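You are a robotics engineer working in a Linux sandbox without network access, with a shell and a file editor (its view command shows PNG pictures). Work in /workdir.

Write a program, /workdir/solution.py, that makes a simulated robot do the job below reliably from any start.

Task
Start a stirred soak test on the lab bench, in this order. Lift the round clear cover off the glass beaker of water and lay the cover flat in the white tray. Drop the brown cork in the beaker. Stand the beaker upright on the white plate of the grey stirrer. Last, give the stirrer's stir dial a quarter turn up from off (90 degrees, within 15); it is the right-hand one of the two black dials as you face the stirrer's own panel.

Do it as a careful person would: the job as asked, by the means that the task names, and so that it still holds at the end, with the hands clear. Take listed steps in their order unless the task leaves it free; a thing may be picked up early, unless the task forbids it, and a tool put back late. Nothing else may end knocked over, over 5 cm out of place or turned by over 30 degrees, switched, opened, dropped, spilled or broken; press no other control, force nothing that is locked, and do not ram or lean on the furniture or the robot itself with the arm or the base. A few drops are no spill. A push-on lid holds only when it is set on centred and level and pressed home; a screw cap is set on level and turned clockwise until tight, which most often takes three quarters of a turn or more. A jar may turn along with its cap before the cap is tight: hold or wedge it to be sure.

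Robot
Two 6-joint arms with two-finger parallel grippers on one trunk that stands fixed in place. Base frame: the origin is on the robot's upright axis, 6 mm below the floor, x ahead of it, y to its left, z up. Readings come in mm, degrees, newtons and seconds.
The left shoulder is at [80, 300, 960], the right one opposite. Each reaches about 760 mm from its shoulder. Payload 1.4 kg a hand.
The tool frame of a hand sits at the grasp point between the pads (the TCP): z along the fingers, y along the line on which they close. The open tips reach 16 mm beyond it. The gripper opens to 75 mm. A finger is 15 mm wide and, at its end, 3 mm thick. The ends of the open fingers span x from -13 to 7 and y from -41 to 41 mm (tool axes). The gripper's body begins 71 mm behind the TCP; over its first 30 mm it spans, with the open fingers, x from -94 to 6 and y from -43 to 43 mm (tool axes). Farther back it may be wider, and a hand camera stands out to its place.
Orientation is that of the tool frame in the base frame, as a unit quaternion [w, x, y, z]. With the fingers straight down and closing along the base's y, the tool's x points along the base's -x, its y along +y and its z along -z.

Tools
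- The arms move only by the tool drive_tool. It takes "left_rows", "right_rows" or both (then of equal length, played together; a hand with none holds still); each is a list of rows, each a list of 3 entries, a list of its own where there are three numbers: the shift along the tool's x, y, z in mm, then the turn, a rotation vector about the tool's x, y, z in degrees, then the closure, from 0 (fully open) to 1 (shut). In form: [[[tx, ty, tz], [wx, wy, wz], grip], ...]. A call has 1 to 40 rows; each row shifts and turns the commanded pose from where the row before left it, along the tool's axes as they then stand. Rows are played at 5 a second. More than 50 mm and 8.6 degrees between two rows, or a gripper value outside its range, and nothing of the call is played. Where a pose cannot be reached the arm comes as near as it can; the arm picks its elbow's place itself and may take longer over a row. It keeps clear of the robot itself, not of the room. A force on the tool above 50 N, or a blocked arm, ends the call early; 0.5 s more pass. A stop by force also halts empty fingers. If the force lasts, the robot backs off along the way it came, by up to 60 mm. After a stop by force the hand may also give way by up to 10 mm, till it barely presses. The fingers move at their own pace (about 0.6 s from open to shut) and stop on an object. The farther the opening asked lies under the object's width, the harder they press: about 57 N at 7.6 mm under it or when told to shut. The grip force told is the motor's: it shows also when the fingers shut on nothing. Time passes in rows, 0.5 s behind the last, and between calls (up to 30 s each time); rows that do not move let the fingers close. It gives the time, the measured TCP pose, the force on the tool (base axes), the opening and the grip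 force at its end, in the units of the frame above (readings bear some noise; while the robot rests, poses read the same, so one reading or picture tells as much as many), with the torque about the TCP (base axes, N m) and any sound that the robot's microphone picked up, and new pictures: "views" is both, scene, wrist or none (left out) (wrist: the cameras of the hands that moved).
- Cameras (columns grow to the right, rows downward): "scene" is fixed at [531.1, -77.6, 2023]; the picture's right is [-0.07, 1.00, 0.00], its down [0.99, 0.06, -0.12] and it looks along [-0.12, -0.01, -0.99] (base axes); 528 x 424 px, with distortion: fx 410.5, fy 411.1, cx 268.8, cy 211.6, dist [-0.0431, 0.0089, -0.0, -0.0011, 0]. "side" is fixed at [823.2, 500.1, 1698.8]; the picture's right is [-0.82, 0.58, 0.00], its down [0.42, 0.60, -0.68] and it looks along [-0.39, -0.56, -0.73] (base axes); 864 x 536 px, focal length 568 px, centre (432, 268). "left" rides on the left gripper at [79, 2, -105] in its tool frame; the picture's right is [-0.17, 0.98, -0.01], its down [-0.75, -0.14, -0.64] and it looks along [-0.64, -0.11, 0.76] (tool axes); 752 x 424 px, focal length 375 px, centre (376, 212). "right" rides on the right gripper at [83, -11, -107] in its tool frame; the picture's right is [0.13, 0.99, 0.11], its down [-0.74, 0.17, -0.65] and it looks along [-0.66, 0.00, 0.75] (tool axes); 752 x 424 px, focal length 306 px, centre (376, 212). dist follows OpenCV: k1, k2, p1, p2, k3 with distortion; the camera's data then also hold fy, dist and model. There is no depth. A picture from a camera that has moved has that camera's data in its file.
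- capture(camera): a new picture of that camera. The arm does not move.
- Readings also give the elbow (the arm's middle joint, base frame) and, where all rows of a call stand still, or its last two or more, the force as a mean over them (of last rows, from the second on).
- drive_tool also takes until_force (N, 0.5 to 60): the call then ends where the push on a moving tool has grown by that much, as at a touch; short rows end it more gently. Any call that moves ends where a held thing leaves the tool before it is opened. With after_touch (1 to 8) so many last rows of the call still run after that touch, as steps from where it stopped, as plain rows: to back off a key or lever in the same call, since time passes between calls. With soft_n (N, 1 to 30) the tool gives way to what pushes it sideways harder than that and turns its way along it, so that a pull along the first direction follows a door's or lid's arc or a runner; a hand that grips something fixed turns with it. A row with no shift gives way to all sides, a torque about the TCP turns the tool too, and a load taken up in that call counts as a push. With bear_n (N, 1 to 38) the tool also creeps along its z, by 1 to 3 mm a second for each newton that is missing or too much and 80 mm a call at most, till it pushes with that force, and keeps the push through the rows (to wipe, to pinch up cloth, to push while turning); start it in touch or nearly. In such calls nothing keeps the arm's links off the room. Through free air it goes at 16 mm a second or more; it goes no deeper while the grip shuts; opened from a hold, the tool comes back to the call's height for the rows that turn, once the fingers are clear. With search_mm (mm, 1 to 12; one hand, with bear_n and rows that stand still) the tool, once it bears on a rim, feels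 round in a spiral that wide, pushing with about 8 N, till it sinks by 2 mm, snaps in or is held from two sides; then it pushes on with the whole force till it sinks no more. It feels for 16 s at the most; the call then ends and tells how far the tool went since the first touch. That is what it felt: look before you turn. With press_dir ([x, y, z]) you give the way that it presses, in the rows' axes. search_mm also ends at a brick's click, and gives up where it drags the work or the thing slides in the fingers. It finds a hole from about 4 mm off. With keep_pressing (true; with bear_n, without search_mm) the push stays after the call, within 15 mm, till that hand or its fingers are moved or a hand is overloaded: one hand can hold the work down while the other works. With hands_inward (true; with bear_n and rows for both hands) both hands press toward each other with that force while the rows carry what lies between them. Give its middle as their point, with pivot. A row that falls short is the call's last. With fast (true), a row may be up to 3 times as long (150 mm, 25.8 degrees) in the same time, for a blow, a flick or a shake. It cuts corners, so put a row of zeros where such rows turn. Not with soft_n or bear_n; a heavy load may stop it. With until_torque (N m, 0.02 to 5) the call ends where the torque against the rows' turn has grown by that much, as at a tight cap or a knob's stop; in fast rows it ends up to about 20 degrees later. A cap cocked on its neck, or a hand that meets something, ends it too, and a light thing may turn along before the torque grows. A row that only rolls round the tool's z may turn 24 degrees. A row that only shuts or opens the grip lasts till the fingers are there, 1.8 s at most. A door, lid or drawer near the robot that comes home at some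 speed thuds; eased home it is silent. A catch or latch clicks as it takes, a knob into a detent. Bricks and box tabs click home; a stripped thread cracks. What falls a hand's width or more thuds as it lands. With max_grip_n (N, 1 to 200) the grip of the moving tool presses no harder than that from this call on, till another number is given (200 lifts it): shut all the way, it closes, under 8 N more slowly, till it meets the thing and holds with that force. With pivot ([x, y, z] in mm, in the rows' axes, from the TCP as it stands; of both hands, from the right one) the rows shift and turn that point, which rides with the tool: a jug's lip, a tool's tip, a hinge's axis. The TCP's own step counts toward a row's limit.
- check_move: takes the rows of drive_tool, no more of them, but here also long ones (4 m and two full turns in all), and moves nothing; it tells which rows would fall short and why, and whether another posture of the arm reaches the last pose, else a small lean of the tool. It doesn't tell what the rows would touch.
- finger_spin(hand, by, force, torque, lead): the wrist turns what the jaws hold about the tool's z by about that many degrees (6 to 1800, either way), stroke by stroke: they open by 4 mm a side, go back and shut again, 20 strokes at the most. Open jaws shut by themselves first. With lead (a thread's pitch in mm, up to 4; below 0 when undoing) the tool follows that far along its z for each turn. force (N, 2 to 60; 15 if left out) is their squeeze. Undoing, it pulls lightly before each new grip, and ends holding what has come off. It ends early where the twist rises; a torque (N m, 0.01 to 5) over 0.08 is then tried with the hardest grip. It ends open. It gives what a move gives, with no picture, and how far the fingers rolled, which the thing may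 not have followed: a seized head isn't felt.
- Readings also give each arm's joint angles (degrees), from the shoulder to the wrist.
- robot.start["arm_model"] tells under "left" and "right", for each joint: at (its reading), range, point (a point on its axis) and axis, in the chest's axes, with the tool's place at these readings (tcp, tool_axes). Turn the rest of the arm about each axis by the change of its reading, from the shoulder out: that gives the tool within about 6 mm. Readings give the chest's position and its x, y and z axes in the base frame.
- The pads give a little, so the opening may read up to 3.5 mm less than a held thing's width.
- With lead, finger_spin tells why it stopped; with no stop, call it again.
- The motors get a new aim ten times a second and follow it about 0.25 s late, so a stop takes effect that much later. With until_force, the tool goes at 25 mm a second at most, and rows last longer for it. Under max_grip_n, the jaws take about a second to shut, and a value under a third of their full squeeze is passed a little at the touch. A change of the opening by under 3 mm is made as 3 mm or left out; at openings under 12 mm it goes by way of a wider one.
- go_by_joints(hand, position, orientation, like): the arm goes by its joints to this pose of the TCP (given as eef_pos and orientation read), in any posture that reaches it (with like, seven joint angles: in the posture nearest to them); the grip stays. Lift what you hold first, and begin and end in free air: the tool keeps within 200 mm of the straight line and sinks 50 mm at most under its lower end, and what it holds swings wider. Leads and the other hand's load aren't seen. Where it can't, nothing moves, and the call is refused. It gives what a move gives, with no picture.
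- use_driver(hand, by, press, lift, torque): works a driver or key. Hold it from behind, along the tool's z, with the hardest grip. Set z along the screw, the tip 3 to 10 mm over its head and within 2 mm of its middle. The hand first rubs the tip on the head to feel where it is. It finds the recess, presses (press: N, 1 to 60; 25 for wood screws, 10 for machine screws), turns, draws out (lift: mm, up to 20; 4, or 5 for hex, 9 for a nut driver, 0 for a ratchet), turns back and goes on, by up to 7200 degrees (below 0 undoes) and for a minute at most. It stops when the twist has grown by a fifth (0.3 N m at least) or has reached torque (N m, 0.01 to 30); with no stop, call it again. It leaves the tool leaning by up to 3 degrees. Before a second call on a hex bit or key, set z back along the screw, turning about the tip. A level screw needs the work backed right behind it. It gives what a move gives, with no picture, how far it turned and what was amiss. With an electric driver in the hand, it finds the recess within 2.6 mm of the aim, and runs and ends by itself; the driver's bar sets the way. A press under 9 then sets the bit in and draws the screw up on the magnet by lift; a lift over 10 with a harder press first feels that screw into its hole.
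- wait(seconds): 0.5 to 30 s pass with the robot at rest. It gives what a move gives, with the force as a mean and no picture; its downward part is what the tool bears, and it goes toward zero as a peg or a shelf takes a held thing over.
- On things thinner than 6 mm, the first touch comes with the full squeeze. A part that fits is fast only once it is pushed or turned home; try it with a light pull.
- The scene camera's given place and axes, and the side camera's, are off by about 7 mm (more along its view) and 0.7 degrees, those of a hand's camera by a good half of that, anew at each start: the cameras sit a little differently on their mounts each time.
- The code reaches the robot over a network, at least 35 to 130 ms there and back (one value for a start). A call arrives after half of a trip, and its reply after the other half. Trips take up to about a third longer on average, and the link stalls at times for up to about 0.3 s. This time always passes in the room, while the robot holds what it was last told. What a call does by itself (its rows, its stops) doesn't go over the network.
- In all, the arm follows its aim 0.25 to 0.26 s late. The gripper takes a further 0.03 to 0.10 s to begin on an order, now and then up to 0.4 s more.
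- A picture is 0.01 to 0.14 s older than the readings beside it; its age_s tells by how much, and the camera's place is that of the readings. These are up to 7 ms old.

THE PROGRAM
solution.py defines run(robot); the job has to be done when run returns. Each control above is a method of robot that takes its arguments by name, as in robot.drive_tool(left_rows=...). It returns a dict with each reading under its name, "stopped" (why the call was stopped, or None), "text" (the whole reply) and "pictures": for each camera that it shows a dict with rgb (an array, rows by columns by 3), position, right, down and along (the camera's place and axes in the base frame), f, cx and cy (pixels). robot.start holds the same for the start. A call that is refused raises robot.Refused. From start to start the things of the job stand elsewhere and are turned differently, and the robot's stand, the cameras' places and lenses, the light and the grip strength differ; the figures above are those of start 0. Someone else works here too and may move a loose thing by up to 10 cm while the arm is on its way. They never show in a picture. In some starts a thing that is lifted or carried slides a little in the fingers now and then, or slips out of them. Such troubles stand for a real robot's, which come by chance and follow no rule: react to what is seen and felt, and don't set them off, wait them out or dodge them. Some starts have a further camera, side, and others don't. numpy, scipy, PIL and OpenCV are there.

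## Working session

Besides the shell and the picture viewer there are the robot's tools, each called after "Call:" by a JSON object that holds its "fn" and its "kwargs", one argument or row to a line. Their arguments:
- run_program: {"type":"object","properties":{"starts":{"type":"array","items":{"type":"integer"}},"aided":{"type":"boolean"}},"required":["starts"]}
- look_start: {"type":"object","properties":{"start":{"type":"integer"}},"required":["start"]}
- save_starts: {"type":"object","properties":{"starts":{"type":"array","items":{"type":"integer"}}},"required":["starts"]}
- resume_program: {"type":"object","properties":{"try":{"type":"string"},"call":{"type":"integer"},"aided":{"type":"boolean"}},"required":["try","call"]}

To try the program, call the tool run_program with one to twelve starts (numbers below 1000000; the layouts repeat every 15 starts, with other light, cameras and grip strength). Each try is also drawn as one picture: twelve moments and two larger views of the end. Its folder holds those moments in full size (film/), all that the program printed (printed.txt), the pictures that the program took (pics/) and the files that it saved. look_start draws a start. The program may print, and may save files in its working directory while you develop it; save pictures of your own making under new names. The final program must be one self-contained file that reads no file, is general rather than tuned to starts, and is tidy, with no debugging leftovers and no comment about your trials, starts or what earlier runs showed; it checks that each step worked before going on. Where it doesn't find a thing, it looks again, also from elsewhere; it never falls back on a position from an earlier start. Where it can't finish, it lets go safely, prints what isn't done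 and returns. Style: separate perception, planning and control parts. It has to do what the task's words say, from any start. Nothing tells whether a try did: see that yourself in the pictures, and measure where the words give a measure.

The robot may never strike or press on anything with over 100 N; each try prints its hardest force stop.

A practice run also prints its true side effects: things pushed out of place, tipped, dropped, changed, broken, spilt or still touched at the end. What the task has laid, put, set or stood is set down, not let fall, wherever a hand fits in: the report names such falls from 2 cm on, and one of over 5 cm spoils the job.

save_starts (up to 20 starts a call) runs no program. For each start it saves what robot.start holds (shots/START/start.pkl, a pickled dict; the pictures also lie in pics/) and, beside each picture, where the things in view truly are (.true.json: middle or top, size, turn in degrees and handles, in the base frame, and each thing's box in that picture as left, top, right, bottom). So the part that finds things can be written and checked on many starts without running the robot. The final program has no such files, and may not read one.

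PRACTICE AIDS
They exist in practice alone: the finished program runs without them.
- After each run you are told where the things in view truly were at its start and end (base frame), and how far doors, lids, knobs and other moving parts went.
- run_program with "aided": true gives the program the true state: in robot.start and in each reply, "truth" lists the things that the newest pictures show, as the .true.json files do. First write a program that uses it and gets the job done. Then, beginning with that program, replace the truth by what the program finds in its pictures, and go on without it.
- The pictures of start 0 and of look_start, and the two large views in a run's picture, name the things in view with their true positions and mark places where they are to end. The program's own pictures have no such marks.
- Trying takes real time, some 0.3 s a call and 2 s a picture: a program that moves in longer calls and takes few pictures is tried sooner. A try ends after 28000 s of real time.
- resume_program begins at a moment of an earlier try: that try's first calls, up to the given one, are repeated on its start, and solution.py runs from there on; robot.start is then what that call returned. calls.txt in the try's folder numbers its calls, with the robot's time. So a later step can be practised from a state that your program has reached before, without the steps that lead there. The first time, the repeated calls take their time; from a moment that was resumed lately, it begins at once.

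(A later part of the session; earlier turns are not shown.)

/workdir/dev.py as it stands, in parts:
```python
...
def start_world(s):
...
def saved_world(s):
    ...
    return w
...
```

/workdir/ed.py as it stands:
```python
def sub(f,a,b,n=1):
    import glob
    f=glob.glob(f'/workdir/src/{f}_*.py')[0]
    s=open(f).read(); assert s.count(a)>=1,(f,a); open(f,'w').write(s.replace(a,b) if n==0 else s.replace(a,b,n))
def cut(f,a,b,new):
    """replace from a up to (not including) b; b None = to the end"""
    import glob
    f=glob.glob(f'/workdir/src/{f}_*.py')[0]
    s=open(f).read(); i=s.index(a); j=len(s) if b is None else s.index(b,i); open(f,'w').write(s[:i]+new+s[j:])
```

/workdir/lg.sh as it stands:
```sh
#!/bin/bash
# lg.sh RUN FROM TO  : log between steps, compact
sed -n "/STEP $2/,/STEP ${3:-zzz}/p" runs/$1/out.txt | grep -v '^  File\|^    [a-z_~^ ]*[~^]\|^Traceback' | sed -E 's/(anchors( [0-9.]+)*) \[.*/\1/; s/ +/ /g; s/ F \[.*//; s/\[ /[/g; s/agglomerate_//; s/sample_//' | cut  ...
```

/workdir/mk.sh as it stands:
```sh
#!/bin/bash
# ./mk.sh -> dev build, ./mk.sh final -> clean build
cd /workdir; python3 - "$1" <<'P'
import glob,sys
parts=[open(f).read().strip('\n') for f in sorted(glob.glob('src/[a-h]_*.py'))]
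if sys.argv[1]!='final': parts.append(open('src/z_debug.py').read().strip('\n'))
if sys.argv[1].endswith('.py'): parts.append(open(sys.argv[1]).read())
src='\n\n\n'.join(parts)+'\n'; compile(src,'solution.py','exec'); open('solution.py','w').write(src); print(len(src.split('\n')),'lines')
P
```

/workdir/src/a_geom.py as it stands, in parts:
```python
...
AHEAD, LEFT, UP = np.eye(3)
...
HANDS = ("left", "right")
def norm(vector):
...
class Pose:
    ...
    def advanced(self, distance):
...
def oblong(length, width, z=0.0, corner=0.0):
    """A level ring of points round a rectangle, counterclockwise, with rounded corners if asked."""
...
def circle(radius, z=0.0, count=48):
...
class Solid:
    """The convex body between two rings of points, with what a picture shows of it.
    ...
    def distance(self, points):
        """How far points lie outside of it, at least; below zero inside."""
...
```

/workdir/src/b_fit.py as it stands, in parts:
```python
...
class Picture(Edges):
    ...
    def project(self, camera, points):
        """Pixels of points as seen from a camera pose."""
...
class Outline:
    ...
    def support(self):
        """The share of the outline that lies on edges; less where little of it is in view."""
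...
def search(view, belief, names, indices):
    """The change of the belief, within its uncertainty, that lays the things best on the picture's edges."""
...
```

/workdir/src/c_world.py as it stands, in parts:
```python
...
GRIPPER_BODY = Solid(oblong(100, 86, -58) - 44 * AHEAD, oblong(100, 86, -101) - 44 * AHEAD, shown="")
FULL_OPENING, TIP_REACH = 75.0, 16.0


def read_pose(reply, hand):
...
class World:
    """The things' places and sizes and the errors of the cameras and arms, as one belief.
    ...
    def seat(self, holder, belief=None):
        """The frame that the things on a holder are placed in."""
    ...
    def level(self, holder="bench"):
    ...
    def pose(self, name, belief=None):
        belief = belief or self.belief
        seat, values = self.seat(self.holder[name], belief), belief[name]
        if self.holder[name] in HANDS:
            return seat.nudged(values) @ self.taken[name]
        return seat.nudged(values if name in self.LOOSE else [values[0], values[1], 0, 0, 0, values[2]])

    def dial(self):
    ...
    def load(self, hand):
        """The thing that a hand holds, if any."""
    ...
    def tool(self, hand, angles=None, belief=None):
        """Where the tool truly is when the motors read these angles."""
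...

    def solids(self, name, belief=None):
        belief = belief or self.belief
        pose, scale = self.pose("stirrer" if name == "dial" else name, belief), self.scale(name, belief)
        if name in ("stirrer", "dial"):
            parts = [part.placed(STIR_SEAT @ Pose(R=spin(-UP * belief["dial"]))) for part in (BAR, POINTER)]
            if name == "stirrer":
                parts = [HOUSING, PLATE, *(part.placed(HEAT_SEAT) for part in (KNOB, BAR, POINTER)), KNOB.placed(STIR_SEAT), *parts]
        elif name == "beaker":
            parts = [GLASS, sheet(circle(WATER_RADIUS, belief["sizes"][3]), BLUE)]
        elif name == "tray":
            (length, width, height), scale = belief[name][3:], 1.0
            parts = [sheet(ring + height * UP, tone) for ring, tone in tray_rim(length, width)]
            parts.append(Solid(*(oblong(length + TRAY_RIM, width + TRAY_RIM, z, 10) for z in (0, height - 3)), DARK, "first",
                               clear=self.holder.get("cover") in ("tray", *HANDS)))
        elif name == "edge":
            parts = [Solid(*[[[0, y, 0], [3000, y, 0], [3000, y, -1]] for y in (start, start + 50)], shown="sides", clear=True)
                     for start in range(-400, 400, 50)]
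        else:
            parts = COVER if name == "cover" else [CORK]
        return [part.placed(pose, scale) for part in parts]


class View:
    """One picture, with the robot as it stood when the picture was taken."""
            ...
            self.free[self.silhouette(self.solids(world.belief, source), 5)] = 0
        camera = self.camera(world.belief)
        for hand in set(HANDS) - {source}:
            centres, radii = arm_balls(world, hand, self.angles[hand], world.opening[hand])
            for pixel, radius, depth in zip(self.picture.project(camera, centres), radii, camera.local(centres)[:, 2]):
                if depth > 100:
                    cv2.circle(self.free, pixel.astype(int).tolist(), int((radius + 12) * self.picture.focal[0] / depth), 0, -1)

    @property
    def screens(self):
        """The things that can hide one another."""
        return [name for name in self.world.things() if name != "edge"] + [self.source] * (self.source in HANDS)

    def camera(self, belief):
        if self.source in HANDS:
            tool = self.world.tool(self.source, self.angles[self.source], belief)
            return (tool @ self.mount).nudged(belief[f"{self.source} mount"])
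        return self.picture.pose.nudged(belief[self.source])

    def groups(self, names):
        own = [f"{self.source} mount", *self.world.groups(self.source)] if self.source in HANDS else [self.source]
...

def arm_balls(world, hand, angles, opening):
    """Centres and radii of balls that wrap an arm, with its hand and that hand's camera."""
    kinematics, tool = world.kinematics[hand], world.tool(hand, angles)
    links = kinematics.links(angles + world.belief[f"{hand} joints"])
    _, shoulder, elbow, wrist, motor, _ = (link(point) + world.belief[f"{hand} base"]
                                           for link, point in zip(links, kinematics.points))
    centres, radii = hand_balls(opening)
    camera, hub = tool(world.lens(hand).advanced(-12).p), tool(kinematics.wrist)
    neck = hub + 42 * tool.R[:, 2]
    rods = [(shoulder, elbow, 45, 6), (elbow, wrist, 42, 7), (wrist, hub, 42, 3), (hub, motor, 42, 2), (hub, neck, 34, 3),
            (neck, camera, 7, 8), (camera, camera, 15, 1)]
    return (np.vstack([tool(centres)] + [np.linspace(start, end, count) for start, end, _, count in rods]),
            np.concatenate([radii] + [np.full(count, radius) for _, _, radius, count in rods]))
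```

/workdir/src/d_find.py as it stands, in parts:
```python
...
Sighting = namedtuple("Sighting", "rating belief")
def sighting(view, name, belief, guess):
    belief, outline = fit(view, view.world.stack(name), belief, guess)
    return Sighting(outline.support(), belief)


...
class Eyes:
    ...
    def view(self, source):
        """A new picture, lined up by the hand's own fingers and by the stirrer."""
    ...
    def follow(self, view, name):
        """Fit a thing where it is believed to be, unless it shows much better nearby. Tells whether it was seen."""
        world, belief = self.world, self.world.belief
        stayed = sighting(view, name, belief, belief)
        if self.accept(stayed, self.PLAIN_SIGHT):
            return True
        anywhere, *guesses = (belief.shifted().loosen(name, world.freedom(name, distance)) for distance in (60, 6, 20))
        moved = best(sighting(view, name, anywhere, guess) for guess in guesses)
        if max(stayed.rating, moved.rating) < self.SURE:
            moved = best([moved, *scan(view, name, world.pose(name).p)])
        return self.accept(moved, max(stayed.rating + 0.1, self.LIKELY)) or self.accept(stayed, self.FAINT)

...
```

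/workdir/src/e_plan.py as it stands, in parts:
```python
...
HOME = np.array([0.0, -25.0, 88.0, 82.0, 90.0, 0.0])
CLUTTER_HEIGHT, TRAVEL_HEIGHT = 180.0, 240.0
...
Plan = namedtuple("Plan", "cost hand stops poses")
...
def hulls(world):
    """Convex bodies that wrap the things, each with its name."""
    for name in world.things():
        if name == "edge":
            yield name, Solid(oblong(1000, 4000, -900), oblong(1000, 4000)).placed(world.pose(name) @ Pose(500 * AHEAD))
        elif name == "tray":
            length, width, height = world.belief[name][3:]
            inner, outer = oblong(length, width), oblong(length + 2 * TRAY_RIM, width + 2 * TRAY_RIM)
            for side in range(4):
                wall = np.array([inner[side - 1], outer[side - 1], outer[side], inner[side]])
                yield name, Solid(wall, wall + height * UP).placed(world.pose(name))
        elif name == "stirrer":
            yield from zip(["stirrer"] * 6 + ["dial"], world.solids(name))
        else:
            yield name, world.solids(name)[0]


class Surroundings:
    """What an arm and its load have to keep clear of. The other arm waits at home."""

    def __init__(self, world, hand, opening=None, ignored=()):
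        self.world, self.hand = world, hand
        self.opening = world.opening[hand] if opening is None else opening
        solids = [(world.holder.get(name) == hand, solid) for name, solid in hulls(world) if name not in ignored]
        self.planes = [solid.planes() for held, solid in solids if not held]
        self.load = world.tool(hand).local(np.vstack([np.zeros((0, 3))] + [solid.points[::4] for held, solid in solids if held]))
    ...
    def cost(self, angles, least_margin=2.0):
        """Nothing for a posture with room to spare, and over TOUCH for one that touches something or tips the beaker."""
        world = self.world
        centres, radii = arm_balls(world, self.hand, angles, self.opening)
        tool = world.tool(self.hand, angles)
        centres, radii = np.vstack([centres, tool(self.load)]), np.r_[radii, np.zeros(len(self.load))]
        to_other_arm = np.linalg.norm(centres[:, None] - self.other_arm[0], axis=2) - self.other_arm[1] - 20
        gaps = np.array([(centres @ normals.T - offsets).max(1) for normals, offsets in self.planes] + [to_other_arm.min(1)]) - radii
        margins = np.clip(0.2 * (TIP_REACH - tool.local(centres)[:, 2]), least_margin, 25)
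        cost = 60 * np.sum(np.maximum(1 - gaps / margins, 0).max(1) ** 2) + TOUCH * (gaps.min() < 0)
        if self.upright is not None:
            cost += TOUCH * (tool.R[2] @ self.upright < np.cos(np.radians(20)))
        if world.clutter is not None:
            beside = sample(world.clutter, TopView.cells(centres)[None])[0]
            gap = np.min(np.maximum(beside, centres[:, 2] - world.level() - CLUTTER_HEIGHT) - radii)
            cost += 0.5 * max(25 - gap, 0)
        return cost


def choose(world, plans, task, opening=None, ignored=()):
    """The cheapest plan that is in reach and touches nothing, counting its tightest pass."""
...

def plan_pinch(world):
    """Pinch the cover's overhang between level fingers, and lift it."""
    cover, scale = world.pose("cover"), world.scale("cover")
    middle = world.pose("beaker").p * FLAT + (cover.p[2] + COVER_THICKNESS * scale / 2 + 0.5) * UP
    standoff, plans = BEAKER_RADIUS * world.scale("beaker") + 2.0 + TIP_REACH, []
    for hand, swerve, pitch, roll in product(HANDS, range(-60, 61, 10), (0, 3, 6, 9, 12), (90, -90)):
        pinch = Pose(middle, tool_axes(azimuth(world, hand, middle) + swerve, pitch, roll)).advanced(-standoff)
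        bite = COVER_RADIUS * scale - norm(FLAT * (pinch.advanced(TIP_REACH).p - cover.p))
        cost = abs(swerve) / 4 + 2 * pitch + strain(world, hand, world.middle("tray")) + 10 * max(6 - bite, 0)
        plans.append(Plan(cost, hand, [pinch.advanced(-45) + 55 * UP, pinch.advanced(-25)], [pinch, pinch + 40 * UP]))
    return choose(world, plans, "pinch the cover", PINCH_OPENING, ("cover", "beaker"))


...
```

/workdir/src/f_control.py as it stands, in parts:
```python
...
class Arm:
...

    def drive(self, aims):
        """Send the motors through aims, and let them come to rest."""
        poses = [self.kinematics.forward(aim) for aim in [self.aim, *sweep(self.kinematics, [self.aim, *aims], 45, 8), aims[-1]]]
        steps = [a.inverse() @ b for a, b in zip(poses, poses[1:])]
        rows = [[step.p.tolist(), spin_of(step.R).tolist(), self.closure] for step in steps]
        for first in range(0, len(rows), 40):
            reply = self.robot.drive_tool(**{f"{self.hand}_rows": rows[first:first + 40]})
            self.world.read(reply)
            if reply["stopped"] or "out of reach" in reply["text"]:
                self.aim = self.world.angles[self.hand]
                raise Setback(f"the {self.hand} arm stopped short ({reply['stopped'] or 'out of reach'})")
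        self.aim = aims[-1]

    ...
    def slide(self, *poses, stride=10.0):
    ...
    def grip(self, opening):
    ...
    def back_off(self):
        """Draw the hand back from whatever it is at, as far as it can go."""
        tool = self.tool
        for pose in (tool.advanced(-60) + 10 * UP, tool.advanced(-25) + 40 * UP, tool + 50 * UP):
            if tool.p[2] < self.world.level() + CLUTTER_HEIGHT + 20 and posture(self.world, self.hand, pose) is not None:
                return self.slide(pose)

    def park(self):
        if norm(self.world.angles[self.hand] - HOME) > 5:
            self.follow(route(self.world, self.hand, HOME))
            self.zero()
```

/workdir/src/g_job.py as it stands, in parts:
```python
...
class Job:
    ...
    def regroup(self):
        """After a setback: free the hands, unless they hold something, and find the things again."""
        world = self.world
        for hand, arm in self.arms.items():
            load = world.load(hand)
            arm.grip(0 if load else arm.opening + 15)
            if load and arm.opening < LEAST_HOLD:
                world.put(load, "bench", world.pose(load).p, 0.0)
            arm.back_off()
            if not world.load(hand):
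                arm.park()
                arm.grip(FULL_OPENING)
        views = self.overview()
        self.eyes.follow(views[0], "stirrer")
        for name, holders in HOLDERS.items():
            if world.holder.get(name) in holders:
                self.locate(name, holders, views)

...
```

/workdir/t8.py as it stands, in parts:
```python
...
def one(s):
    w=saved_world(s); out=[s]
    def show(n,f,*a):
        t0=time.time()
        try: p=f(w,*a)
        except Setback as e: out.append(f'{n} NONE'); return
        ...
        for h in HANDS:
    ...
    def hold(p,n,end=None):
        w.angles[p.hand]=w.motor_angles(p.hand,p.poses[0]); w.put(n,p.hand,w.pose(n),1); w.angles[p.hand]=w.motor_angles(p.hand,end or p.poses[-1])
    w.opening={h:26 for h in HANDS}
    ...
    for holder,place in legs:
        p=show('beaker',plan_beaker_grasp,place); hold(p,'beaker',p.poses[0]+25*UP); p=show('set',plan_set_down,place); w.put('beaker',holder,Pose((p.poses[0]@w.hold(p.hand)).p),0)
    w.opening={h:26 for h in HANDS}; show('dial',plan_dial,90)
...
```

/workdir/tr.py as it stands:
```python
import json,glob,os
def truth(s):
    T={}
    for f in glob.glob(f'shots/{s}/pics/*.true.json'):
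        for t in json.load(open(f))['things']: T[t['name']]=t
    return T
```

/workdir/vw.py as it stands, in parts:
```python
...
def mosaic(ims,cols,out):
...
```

```bash
cd /workdir; W=170 ./lg.sh 010_start20 uncover | head -90
```

```text
STEP uncover call 12 real 86
 PLAN pinch the cover right c11 y22 p3 r90 0.2s
 PLAN look at the bench right c15 y-0 p60 r0 0.1s
 r n9 at [465.8 -294.4 1102.1] miss [6.6 -1.6 -2.1]
 PIC 7 right call 14 t 48
 anchors 0.92 0.87
 seen stirrer True 0.87 bench [655.1 -361.8 850.2] tilt 0.0 moved [-0.1 -0. -0. ] in tool [-34.5 -76.3 311.4] dials [-0.]
 PLAN pinch the cover right c11 y22 p3 r90 0.1s
 r GRIP 26.0 -> 26.0 0.0 shift [0.4 0. 0.1]
 r n29 at [400.9 -470.1 1001.5] miss [-5. -2.1 -2. ]
 PIC 8 right call 17 t 58
 anchors 0.89 0.55
 seen beaker True 0.74 bench [500.5 -470.1 850.1] tilt 0.0 moved [-1.6 -0. 0. ] in tool [-2.6 -144.5 107.3] dia 66.9
 r n6 at [426.9 -468. 948. ] miss [2.8 0.9 0.4]
 PIC 9 right call 19 t 60
 anchors 0.81 0.54
 seen beaker True 0.74 bench [500.3 -469.4 849.8] tilt 0.0 moved [-0.2 0.7 -0.2] in tool [0.4 -93.2 79.5] dia 67.0
 r n3 at [436.1 -468.4 949.2] miss [-0.9 -0.2 2.6]
 r n2 at [447. -469.2 944.1] miss [2. -0.8 -2.1]
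 r n1 at [448.3 -467.6 947.5] miss [-0.6 0.9 1.6]
 r GRIP 0.0 -> 3.9 53.1 shift [-0. -0.3 1.8]
 r n4 at [448.7 -466.2 984. ] miss [-0.3 2.2 -2. ]
 PIC 10 right call 25 t 68 pot_lid [507, -470, 978] 3
 anchors 0.67
 seen cover True 0.44 0.41 0.44 right [500.9 -466.4 977.5] tilt 2.4 moved [0.4 0. 2.8] in tool [-0.3 -3.4 52.2]
 seen beaker True 0.66 0.66 0.66 bench [500. -469.1 850.1] tilt 0.0 moved [-0.3 0.2 0.2] in tool [-3.3 -130.4 57.7] dia 66.9
 PLAN lay the cover in the tray right c40 y-0 p30 r90 0.0s
 r n9 at [316. -488.3 973.6] miss [0.8 0.7 2.2]
 PIC 11 right call 27 t 72 pot_lid [358, -517, 943] 30
 anchors 0.00
 seen cover True 0.39 0.81 0.81 right [392.1 -568.2 911.7] tilt 25.3 moved [41. -53.7 -33.3] in tool [-19.1 -0.3 125.1]
 seen tray True 0.78 bench [348.8 -518.6 850.1] tilt 0.0 moved [2.5 -6.5 0. ] in tool [-4.5 -86. 99.8] [136.3 183.1 139.9 27.2]
 PLAN lay the cover in the tray right c43 y25 p22 r90 0.1s
 r n12 at [244.4 -467.1 984.2] miss [-1.5 -0.2 0. ]
 PIC 12 right call 29 t 77 pot_lid [296, -485, 961] 21
 anchors 0.00
 seen cover True 0.72 right [342.4 -513.5 941. ] tilt 17.9 moved [-8. 5.2 3.6] in tool [-16.5 -0.4 115.5]
 seen tray True 0.69 0.71 0.71 bench [349. -516.4 850.4] tilt 0.0 moved [0.3 2.2 0.3] in tool [-17.9 -84.1 155.8] [136.6 181. 137.6 27.3]
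 r n7 at [254.6 -469.5 918.7] miss [0.2 0.1 -0.7]
 r n2 at [254.4 -469. 909.2] miss [0.5 0.7 -0.6]
 r GRIP 16.0 -> 15.9 0.1 shift [-0.4 0.3 -1.3]
 r n6 at [258.5 -476.6 896.3] miss [8.7 -8.2 16.9]
 r n9 at [218.8 -454.9 898.6] miss [-2.4 4.9 -7.5]
 PIC 13 right call 35 t 88 pot_lid [270, -470, 867] 19 weighing_tray [316, -502, 861] 0
 anchors 0.92 0.00
 seen cover False 0.16 0.16 0.17 0.29 0.28 0.16 0.30 0.30 tray [349. -516.4 854.2] tilt 0.0 moved [0. 0. 0.] in tool [-20. 66.5 133.8]
 SETBACK the cover isn't where it was
STEP regroup call 35 real 206
 l GRIP 90.0 -> 75.0 0.0 shift [0. 0. 0.]
 l GRIP 75.0 -> 75.0 0.1 shift [0. 0. 0.]
 r GRIP 30.6 -> 30.4 0.0 shift [2.6 0.2 4.5]
 TEXT None ["right hand out of reach, approached as far as the arm can: row 7 (row 7: the arm would meet the robot's body; short by 5.0 mm and 1.0 degrees)", "right joint
 SETBACK the right arm stopped short (out of reach)
STEP regroup call 39 real 221
 l GRIP 90.0 -> 75.0 0.1 shift [0. 0. 0.]
 l GRIP 75.0 -> 75.0 0.1 shift [0. 0. 0.]
 r GRIP 45.6 -> 45.8 0.1 shift [0.1 -0.5 0.6]
 TEXT None ["right hand out of reach, approached as far as the arm can: row 1 (row 1: the arm would meet the robot's body; short by 12.0 mm and 2.0 degrees)", "right join
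 SETBACK the right arm stopped short (out of reach)
STEP regroup call 43 real 228
 l GRIP 90.0 -> 75.0 0.0 shift [0. 0. 0.]
 l GRIP 75.0 -> 75.0 0.0 shift [0. 0. 0.]
 r GRIP 60.8 -> 60.7 0.0 shift [-0. 0.1 0. ]
 TEXT None ["right hand out of reach, approached as far as the arm can: row 1 (row 1: the arm would meet the robot's body; short by 11.0 mm and 2.0 degrees)", "right join
 SETBACK the right arm stopped short (out of reach)
STEP regroup call 47 real 233
 l GRIP 90.0 -> 75.0 0.0 shift [0. 0. 0.]
 l GRIP 75.0 -> 75.0 0.1 shift [0. 0. 0.]
 r GRIP 75.7 -> 74.8 0.1 shift [-0.1 0. 0. ]
 TEXT None ["right hand out of reach, approached as far as the arm can: row 1 (row 1: the arm would meet the robot's body; short by 11.0 mm and 2.0 degrees)", "right join
 SETBACK the right arm stopped short (out of reach)
STEP regroup call 51 real 239
 l GRIP 90.0 -> 75.0 0.1 shift [0. 0. 0.]
 l GRIP 75.0 -> 75.0 0.0 shift [0. 0. 0.]
 r GRIP 89.8 -> 74.8 0.0 shift [0. 0. 0.]
 TEXT None ["right hand out of reach, approached as far as the arm can: row 1 (row 1: the arm would meet the robot's body; short by 12.0 mm and 2.0 degrees)", "right join
 SETBACK the right arm stopped short (out of reach)
 l GRIP 90.0 -> 75.0 0.2 shift [0. 0. 0.]
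 r GRIP 89.8 -> 74.8 0.0 shift [0. 0. 0.]
 TEXT None ["right hand out of reach, approached as far as the arm can: row 1 (row 1: the arm would meet the robot's body; short by 12.0 mm and 2.0 degrees)", "right join
 SETBACK the right arm stopped short (out of reach)
END calls 58 real 249 clock 119.1
```

View /workdir/start0/pics/000_side.png

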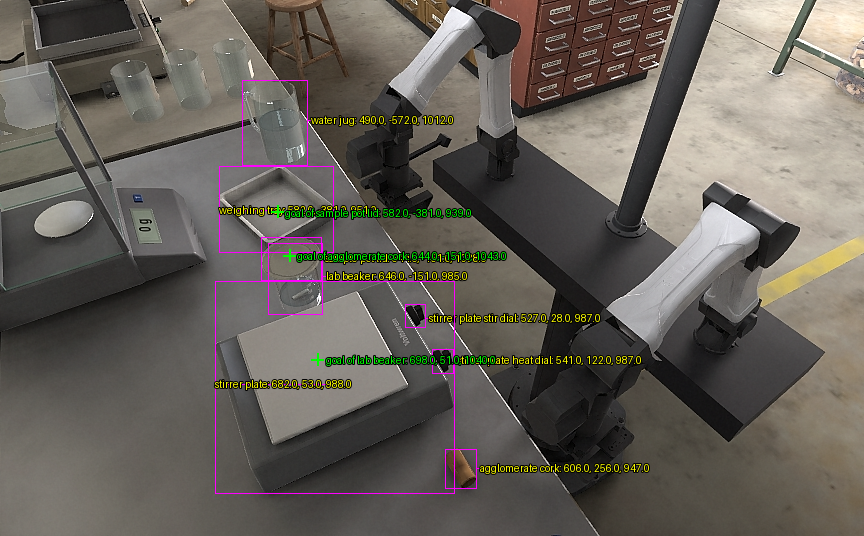

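```bash
cd /workdir && cat > t13.py <<'E'
from dev import *
ims=[]
M=Solid(oblong(200,860,860)+70*AHEAD, oblong(200,860,893)+70*AHEAD)
if len(sys.argv)>1:
    x0,x1,y,z=map(float,sys.argv[1:5]); M=Solid(*(oblong(x1-x0,2*y,h)+(x0+x1)/2*AHEAD for h in (z-40,z)))
for s,c in ((0,'side'),(0,'scene'),(5,'scene')):
    d,w=start_world(s); w=saved_world(s); v=View(w,c,d['pictures'][c]); im=v.picture.rgb.copy()
    px=v.picture.project(v.camera(w.belief),M.points)
    k=2; im=cv2.resize(im,None,fx=k,fy=k,interpolation=cv2.INTER_CUBIC); im=np.clip(im*1.5,0,255).astype(np.uint8)
    for p in px: cv2.circle(im,tuple(int(x*k) for x in p),3,(255,0,0),-1)
    lo=np.maximum(px.min(0)*k-40,0).astype(int); hi=(px.max(0)*k+40).astype(int); ims.append(np.ascontiguousarray(im[lo[1]:hi[1],lo[0]:hi[0]]))
    print(w.kinematics['left'].base, w.kinematics['left'].points[1], w.level())
mosaic(ims,2,'v/a.png')
E
python3 t13.py -50 200 430 893
```

```text
[ 59.9 300.  919. ] [ 79.9 300.1 959.9] 936.9658187683071
[ 59.9 300.  919. ] [ 79.9 300.1 959.9] 936.9658187683071
[ 59.9 300.1 919.1] [ 79.9 300.  960. ] 841.8020690752197
```

View /workdir/v/a.png

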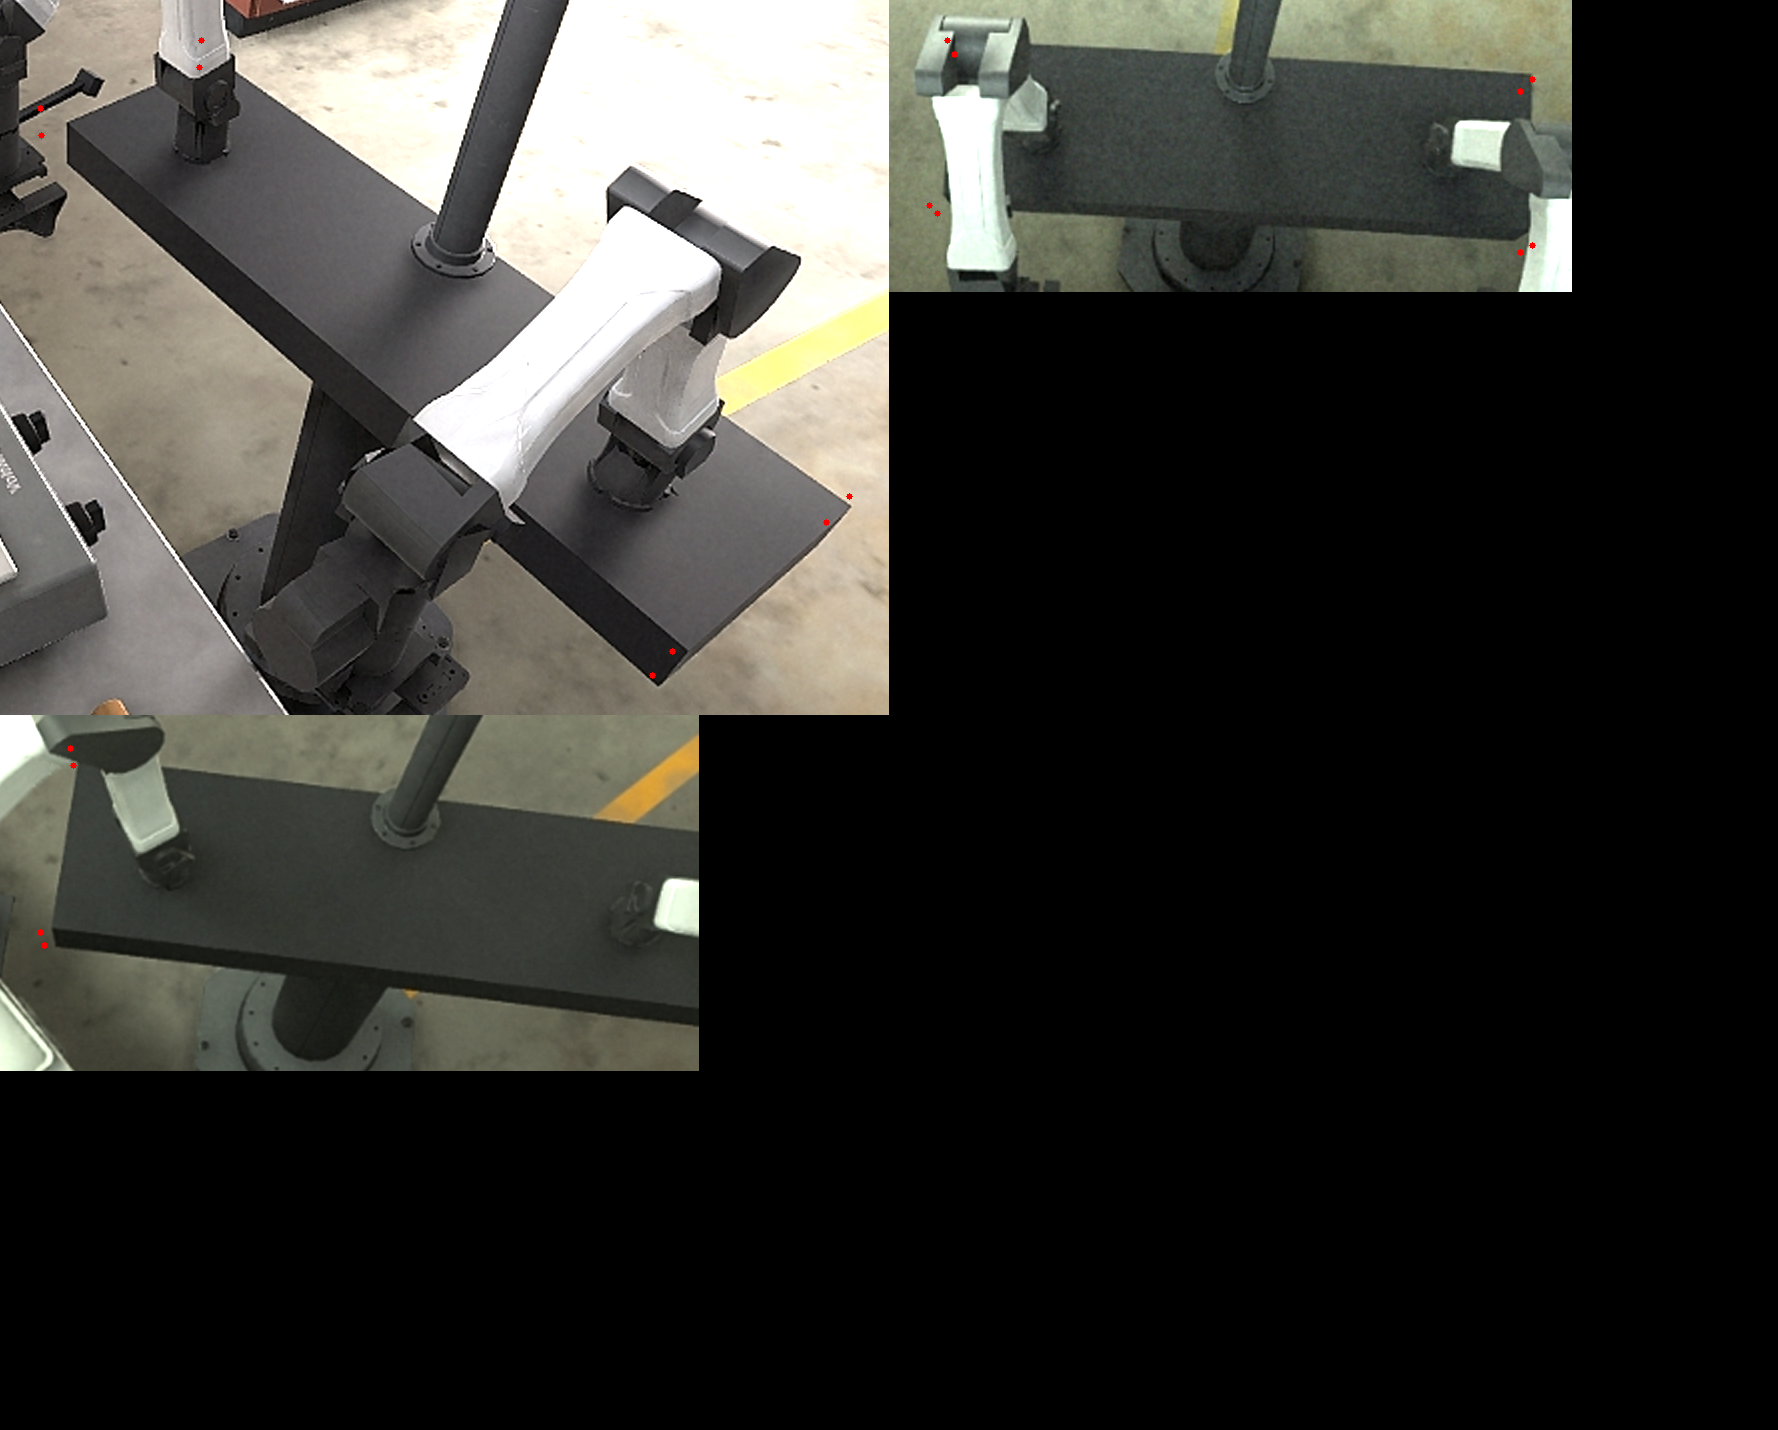

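```bash
cd /workdir && cat > /tmp/e1.py <<'E'
from ed import *
sub('c','''FULL_OPENING, TIP_REACH = 75.0, 16.0
''','''FULL_OPENING, TIP_REACH = 75.0, 16.0
SHOULDER_BOARD = Solid(oblong(255, 870, 835) + 68 * AHEAD, oblong(255, 870, 885) + 68 * AHEAD)
''')
sub('c','''        if self.holder[name] in HANDS:
            return [distance, 2, distance, 15, 15, 8] if name == "cork" else [distance, 1, distance, 2, min(distance, 15), 2]
''','''        if self.holder[name] in HANDS:
            return {"beaker": [distance, 1, distance, 2, min(distance, 15), 2], "cover": [2, 1, 2, 2, 2, 2],
                    "cork": [distance, 2, distance, 15, 15, 8]}[name]
''')
sub('c','''    def solids(self, name, belief=None):
        belief = belief or self.belief
        pose, scale''','''    def possible(self, name, belief):
        """Whether a thing can be where a belief has it: what a hand holds lies between the pads."""
        if self.holder.get(name) not in HANDS:
            return True
        pads = self.seat(self.holder[name], belief)(np.linspace(-10, TIP_REACH, 4)[:, None] * UP)
        return self.solids(name, belief)[0].distance(pads).min() < 12

    def solids(self, name, belief=None):
        belief = belief or self.belief
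        pose, scale''')
sub('c','''def arm_balls(world, hand, angles, opening):
    """Centres and radii of balls that wrap an arm, with its hand and that hand's camera."""''','''UPPER_ARM, WRIST_ON = slice(7), slice(13, None)  # among an arm's balls


def arm_balls(world, hand, angles, opening):
    """Centres and radii of balls that wrap an arm, from its foot to its hand and that hand's camera."""''')
sub('c','''    _, shoulder, elbow, wrist, motor, _ = (link(point) + world.belief[f"{hand} base"]
                                           for''','''    foot, shoulder, elbow, wrist, motor, _ = (link(point) + world.belief[f"{hand} base"]
                                              for''')
cut('c','    rods = [(shoulder',None,'''    rods = [(foot, foot, 45, 1), (shoulder, elbow, 45, 6), (elbow, wrist, 42, 7), (wrist, hub, 42, 3), (hub, motor, 42, 2),
            (hub, neck, 34, 3), (neck, camera, 7, 8), (camera, camera, 15, 1)]
    return (np.vstack([np.linspace(start, end, count) for start, end, _, count in rods] + [tool(centres)]),
            np.concatenate([np.full(count, radius) for _, _, radius, count in rods] + [radii]))
''')
sub('d','return Sighting(outline.support(), belief)','return Sighting(outline.support() * view.world.possible(name, belief), belief)')
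sub('d','if max(stayed.rating, moved.rating) < self.SURE:','if max(stayed.rating, moved.rating) < self.SURE and world.holder[name] not in HANDS:')
sub('e','''    """Convex bodies that wrap the things, each with its name."""
''','''    """Convex bodies that wrap the robot's trunk and the things, each with its name."""
    yield "trunk", SHOULDER_BOARD
''')
sub('e','''        to_other_arm = np.linalg.norm(centres[:, None] - self.other_arm[0], axis=2) - self.other_arm[1] - 20
        gaps = np.array([(centres @ normals.T - offsets).max(1) for normals, offsets in self.planes] + [to_other_arm.min(1)]) - radii
''','''        to_arms = clearance(centres, *self.other_arm) - 20
        to_arms[WRIST_ON] = np.minimum(to_arms, clearance(centres, centres[UPPER_ARM], radii[UPPER_ARM]))[WRIST_ON]
        gaps = np.array([(centres @ normals.T - offsets).max(1) for normals, offsets in self.planes] + [to_arms]) - radii
''')
sub('e','''class Surroundings:''','''def clearance(points, centres, radii):
    """How far each point is from the nearest of some balls."""
    return np.min(np.linalg.norm(points[:, None] - centres, axis=2) - radii, axis=1)


class Surroundings:''')
E
python3 /tmp/e1.py 2>&1 || (cp /tmp/e1.py e1.py && python3 e1.py && rm e1.py)
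cat > t14.py <<'E'
from dev import *
for run in sorted(glob.glob('runs/01*'))+['runs/009_start3']:
    D=pickle.load(open(run+'/looks.pkl','rb')); w=World(D['start']); out=[]
    for m in D['moves']:
        c,r=arm_balls(w,m['hand'],m['q'],75)
        g=(clearance(c,c[UPPER_ARM],r[UPPER_ARM])-r)[WRIST_ON]; b=(SHOULDER_BOARD.distance(c)-r)[7:]
        out.append((round(g.min()),round(b.min()),m['q'].round().tolist()))
    print(run,sorted(out)[:3],min(o[1] for o in out))
import re
for l in open('runs/010_start20/out.txt'):
    if 'would meet' in l:
        q=np.delete(eval(re.search(r'right joint angles[^\[]*(\[[^\]]*\])',l).group(1)),2); c,r=arm_balls(w,'right',q,75); g=(clearance(c,c[UPPER_ARM],r[UPPER_ARM])-r)[WRIST_ON]
        print(q,g.min(),g.argmin(),(SHOULDER_BOARD.distance(c)-r)[2:].min(), c[:14].round()); break
E
python3 t14.py; grep -m1 'would meet' runs/010_start20/out.txt
```

```text
runs/010_start11 [(58, 98, [-0.0, -0.0, 100.0, 80.0, 90.0, -0.0]), (63, 99, [-0.0, 1.0, 99.0, 81.0, 90.0, -0.0]), (73, 242, [-0.0, -26.0, 88.0, 82.0, 90.0, -1.0])] 81
runs/010_start16 [(59, 97, [-0.0, 0.0, 100.0, 80.0, 90.0, -0.0]), (64, 98, [-0.0, 0.0, 100.0, 80.0, 90.0, -0.0]), (76, 241, [-0.0, -26.0, 88.0, 82.0, 90.0, -0.0])] 16
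runs/010_start20 [(19, 13, [-81.0, -14.0, 169.0, -27.0, 33.0, 50.0]), (25, 12, [-81.0, -18.0, 168.0, -21.0, 33.0, 51.0]), (34, 4, [-82.0, -24.0, 157.0, 20.0, 48.0, 32.0])] 4
runs/010_start21 [(59, 99, [-0.0, 0.0, 100.0, 80.0, 90.0, -0.0]), (59, 99, [1.0, -0.0, 100.0, 80.0, 90.0, 0.0]), (75, 243, [0.0, -25.0, 87.0, 82.0, 91.0, 0.0])] 69
runs/010_start24 [(55, 97, [0.0, 0.0, 100.0, 80.0, 90.0, -0.0]), (64, 98, [-0.0, 1.0, 99.0, 80.0, 90.0, -0.0]), (72, 244, [-0.0, -25.0, 87.0, 82.0, 90.0, 0.0])] 94
runs/010_start29 [(67, 99, [-0.0, -1.0, 100.0, 79.0, 90.0, -0.0]), (81, 242, [0.0, -25.0, 88.0, 82.0, 89.0, -0.0]), (81, 243, [0.0, -26.0, 88.0, 82.0, 90.0, 0.0])] 40
runs/009_start3 [(52, 133, [-0.0, 1.0, 91.0, 88.0, 90.0, -0.0]), (68, 237, [0.0, -25.0, 89.0, 82.0, 90.0, 0.0]), (69, 118, [-36.0, -13.0, 156.0, -54.0, 82.0, 88.0])] 95
   TEXT None ["right hand out of reach, approached as far as the arm can: row 7 (row 7: the arm would meet the robot's body; short by 5.0 mm and 1.0 degrees)", "right joints allow a turn about the tool's z of: [110.0, 0.0]"]Traceback (most recent call last):
  File "/workdir/t14.py", line 12, in <module>
    q=np.delete(eval(re.search(r'right joint angles[^\[]*(\[[^\]]*\])',l).group(1)),2); c,r=arm_balls(w,'right',q,75); g=(clearance(c,c[UPPER_ARM],r[UPPER_ARM])-r)[WRIST_ON]
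                     ^^^^^^^^^^^^^^^^^^^^^^^^^^^^^^^^^^^^^^^^^^^^^^^^^^^^^^^^^^
AttributeError: 'NoneType' object has no attribute 'group'
```

```bash
cd /workdir && cat > /tmp/e1.py <<'E'
import sys; sys.path.insert(0,'/workdir')
from ed import *
sub('c','slice(7), slice(13, None)','slice(6), slice(12, None)')
sub('c','from its foot to its hand','from its shoulder to its hand')
sub('c','''    foot, shoulder, elbow, wrist, motor, _ = (link(point) + world.belief[f"{hand} base"]
                                              for''','''    _, shoulder, elbow, wrist, motor, _ = (link(point) + world.belief[f"{hand} base"]
                                           for''')
sub('c','''    rods = [(foot, foot, 45, 1), (shoulder, elbow, 45, 6), (elbow, wrist, 42, 7), (wrist, hub, 42, 3), (hub, motor, 42, 2),
            (hub, neck, 34, 3), (neck''','''    rods = [(shoulder, elbow, 45, 6), (elbow, wrist, 42, 7), (wrist, hub, 42, 3), (hub, motor, 42, 2), (hub, neck, 34, 3),
            (neck''')
sub('e','''def plan_pinch(world):''','''def plan_retreat(world, hand):
    """A short way up for a hand with a load; for an empty one, back from whatever it is at."""
    tool = world.tool(hand)
    ways = [(0, 30), (20, 30)] if world.load(hand) else [(60, 10), (45, 25), (25, 45), (0, 50)]
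    plans = [Plan(10 * rank, hand, [], [tool.advanced(-back) + up * UP]) for rank, (back, up) in enumerate(ways)]
    return choose(world, plans, "draw back")


def plan_pinch(world):''')
cut('f','''        """Draw the hand back from whatever it is at, as far as it can go."""''','''    def park''','''        if self.tool.p[2] < self.world.level() + TRAVEL_HEIGHT - 30 and not self.parked:
            with suppress(Setback):
                self.slide(*plan_retreat(self.world, self.hand).poses)

''')
sub('f','''        if norm(self.world.angles[self.hand] - HOME) > 5:
''','''        if not self.parked:
''')
sub('f','''    def drive(self, aims):''','''    @property
    def parked(self):
        return norm(self.world.angles[self.hand] - HOME) < 5

    def drive(self, aims):''')
E
python3 /tmp/e1.py; sed -i "s/w.put(n,p.hand,w.pose(n),1)/w.take(n,p.hand)/; s/w.put('beaker',holder,Pose((p.poses\[0\]@w.hold(p.hand)).p),0)/w.put('beaker',holder,(p.poses[0]@w.hold(p.hand)).p,0)/" t8.py; ./mk.sh && time python3 t8.py
```

```text
1833 lines
0 pinch r c2 y-11 p-0 r90 | lay r c62 y-0 p30 r60 | cork l c33 y0 p55 r0 | drop l c43 y15 p5 r0 | beaker l c55 y10 p10 r0 | set l c12 y0 p10 r-0 | dial r c0 y-45 p9 r0 |
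1 pinch r c1 y0 p-0 r-90 | lay r c42 y-0 p26 r-64 | cork l c42 y6 p40 r0 | drop l c51 y15 p10 r0 | beaker r c50 y20 p19 r0 | set r c38 y-15 p19 r-0 | dial r c0 y-48 p9 r0 |
2 pinch r c2 y0 p-0 r90 | lay r c40 y-0 p30 r60 | cork l c3 y-18 p65 r0 | drop l c16 y-0 p45 r0 | beaker l c8 y10 p28 r0 | set l c0 y-0 p28 r0 | dial l c12 y11 p29 r0 |
4 pinch r c2 y0 p-0 r-90 | lay r c40 y0 p30 r-60 | cork l c2 y-12 p65 r0 | drop l c16 y0 p45 r0 | beaker l c12 y30 p25 r0 | set l c0 y0 p25 r-0 | dial l c5 y24 p19 r0 |
3 pinch r c0 y0 p-0 r-90 | lay r c44 y-0 p30 r-60 | cork r c52 y-36 p25 r11 | drop r c29 y-0 p45 r0 | beaker r c14 y0 p19 r0 | set r c0 y-0 p19 r0 | dial r c2 y-50 p19 r0 |
6 pinch r c0 y0 p-0 r90 | lay r c43 y-11 p30 r60 | cork l c28 y-18 p40 r0 | drop l c22 y-0 p20 r0 | beaker l c18 y0 p19 r0 | set l c12 y-0 p19 r0 | dial l c0 y-5 p9 r0 |
5 pinch r c12 y0 p6 r84 | lay r c51 y0 p30 r60 | cork r c37 y-49 p15 r0 | drop r c16 y-0 p45 r0 | beaker r c16 y20 p22 r0 | set r c9 y30 p22 r0 | dial r c5 y-72 p29 r-0 |
7 pinch r c0 y0 p-0 r90 | lay r c44 y0 p30 r60 | cork l c8 y0 p65 r0 | drop l c26 y15 p25 r0 | beaker l c6 y20 p19 r0 | set l c0 y-0 p19 r-0 | dial r c0 y-36 p9 r0 |
8 pinch r c14 y-34 p3 r-87 | lay r c40 y0 p30 r-60 | cork r c33 y-49 p15 r0 | drop r c16 y-0 p45 r0 | beaker r c4 y0 p25 r0 | set r c0 y-0 p25 r-0 | dial l c31 y8 p9 r0 |
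10 pinch r c0 y0 p-0 r90 | lay r c40 y0 p30 r60 | cork l c8 y-12 p65 r0 | drop l c19 y0 p35 r0 | beaker l c10 y30 p22 r0 | set l c0 y0 p22 r-0 | dial l c0 y25 p9 r0 |
9 pinch r c0 y0 p-0 r90 | lay r c43 y0 p30 r60 | cork l c16 y0 p60 r0 | drop l c35 y15 p15 r0 | beaker l c38 y20 p16 r0 | set l c27 y-15 p16 r0 | dial l c13 y23 p9 r0 |
12 pinch r c22 y0 p-0 r-90 | lay r c40 y0 p30 r-60 | cork l c8 y-6 p65 r0 | drop l c17 y-0 p40 r0 | beaker l c11 y30 p25 r0 | set l c0 y-0 p25 r0 | dial l c0 y30 p9 r0 |
13 pinch r c0 y0 p-0 r-90 | lay r c43 y0 p26 r-64 | cork l c29 y0 p40 r0 | drop l c20 y0 p30 r0 | beaker l c10 y20 p25 r0 | set l c0 y0 p25 r-0 | dial l c0 y29 p9 r0 |
11 pinch r c17 y0 p-0 r90 | lay r c44 y0 p26 r64 | cork l c42 y6 p60 r0 | drop l c44 y-0 p10 r0 | RELAY [-100.   20.    0.] beaker r c4 y0 p25 r0 | set r c0 y-0 p25 r-0 | beaker l c25 y0 p16 r0 5s | set l c23 y-0 p16 r0 | dial r c0 y-13 p9 r0 |
14 pinch r c8 y-33 p-0 r-90 | lay r c40 y0 p30 r-60 | cork r c63 y-49 p10 r12 | drop r c16 y-0 p45 r0 | beaker r c6 y0 p31 r0 | set r c0 y0 p31 r-0 | dial r c6 y-72 p29 r-0 |
real	0m52.982s
user	1m41.520s
sys	0m0.618s
```

```bash
cd /workdir && cat > /tmp/e1.py <<'E'
import sys; sys.path.insert(0,'/workdir')
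from ed import *
sub('g','''            arm.grip(0 if load else arm.opening + 15)
            if load and''','''            if arm.closure == 1:
                arm.grip(0 if load else arm.opening + 15)
            if load and''')
E
python3 /tmp/e1.py; ./mk.sh && python3 dry.py 5
```

```text
1834 lines
The soak test is running.
  PLAN set the beaker down right c7 y15 p25 r0 0.0s
  PLAN turn the stir dial right c5 y-72 p29 r-180 0.0s
END calls 97 real 19 clock 0.0
```

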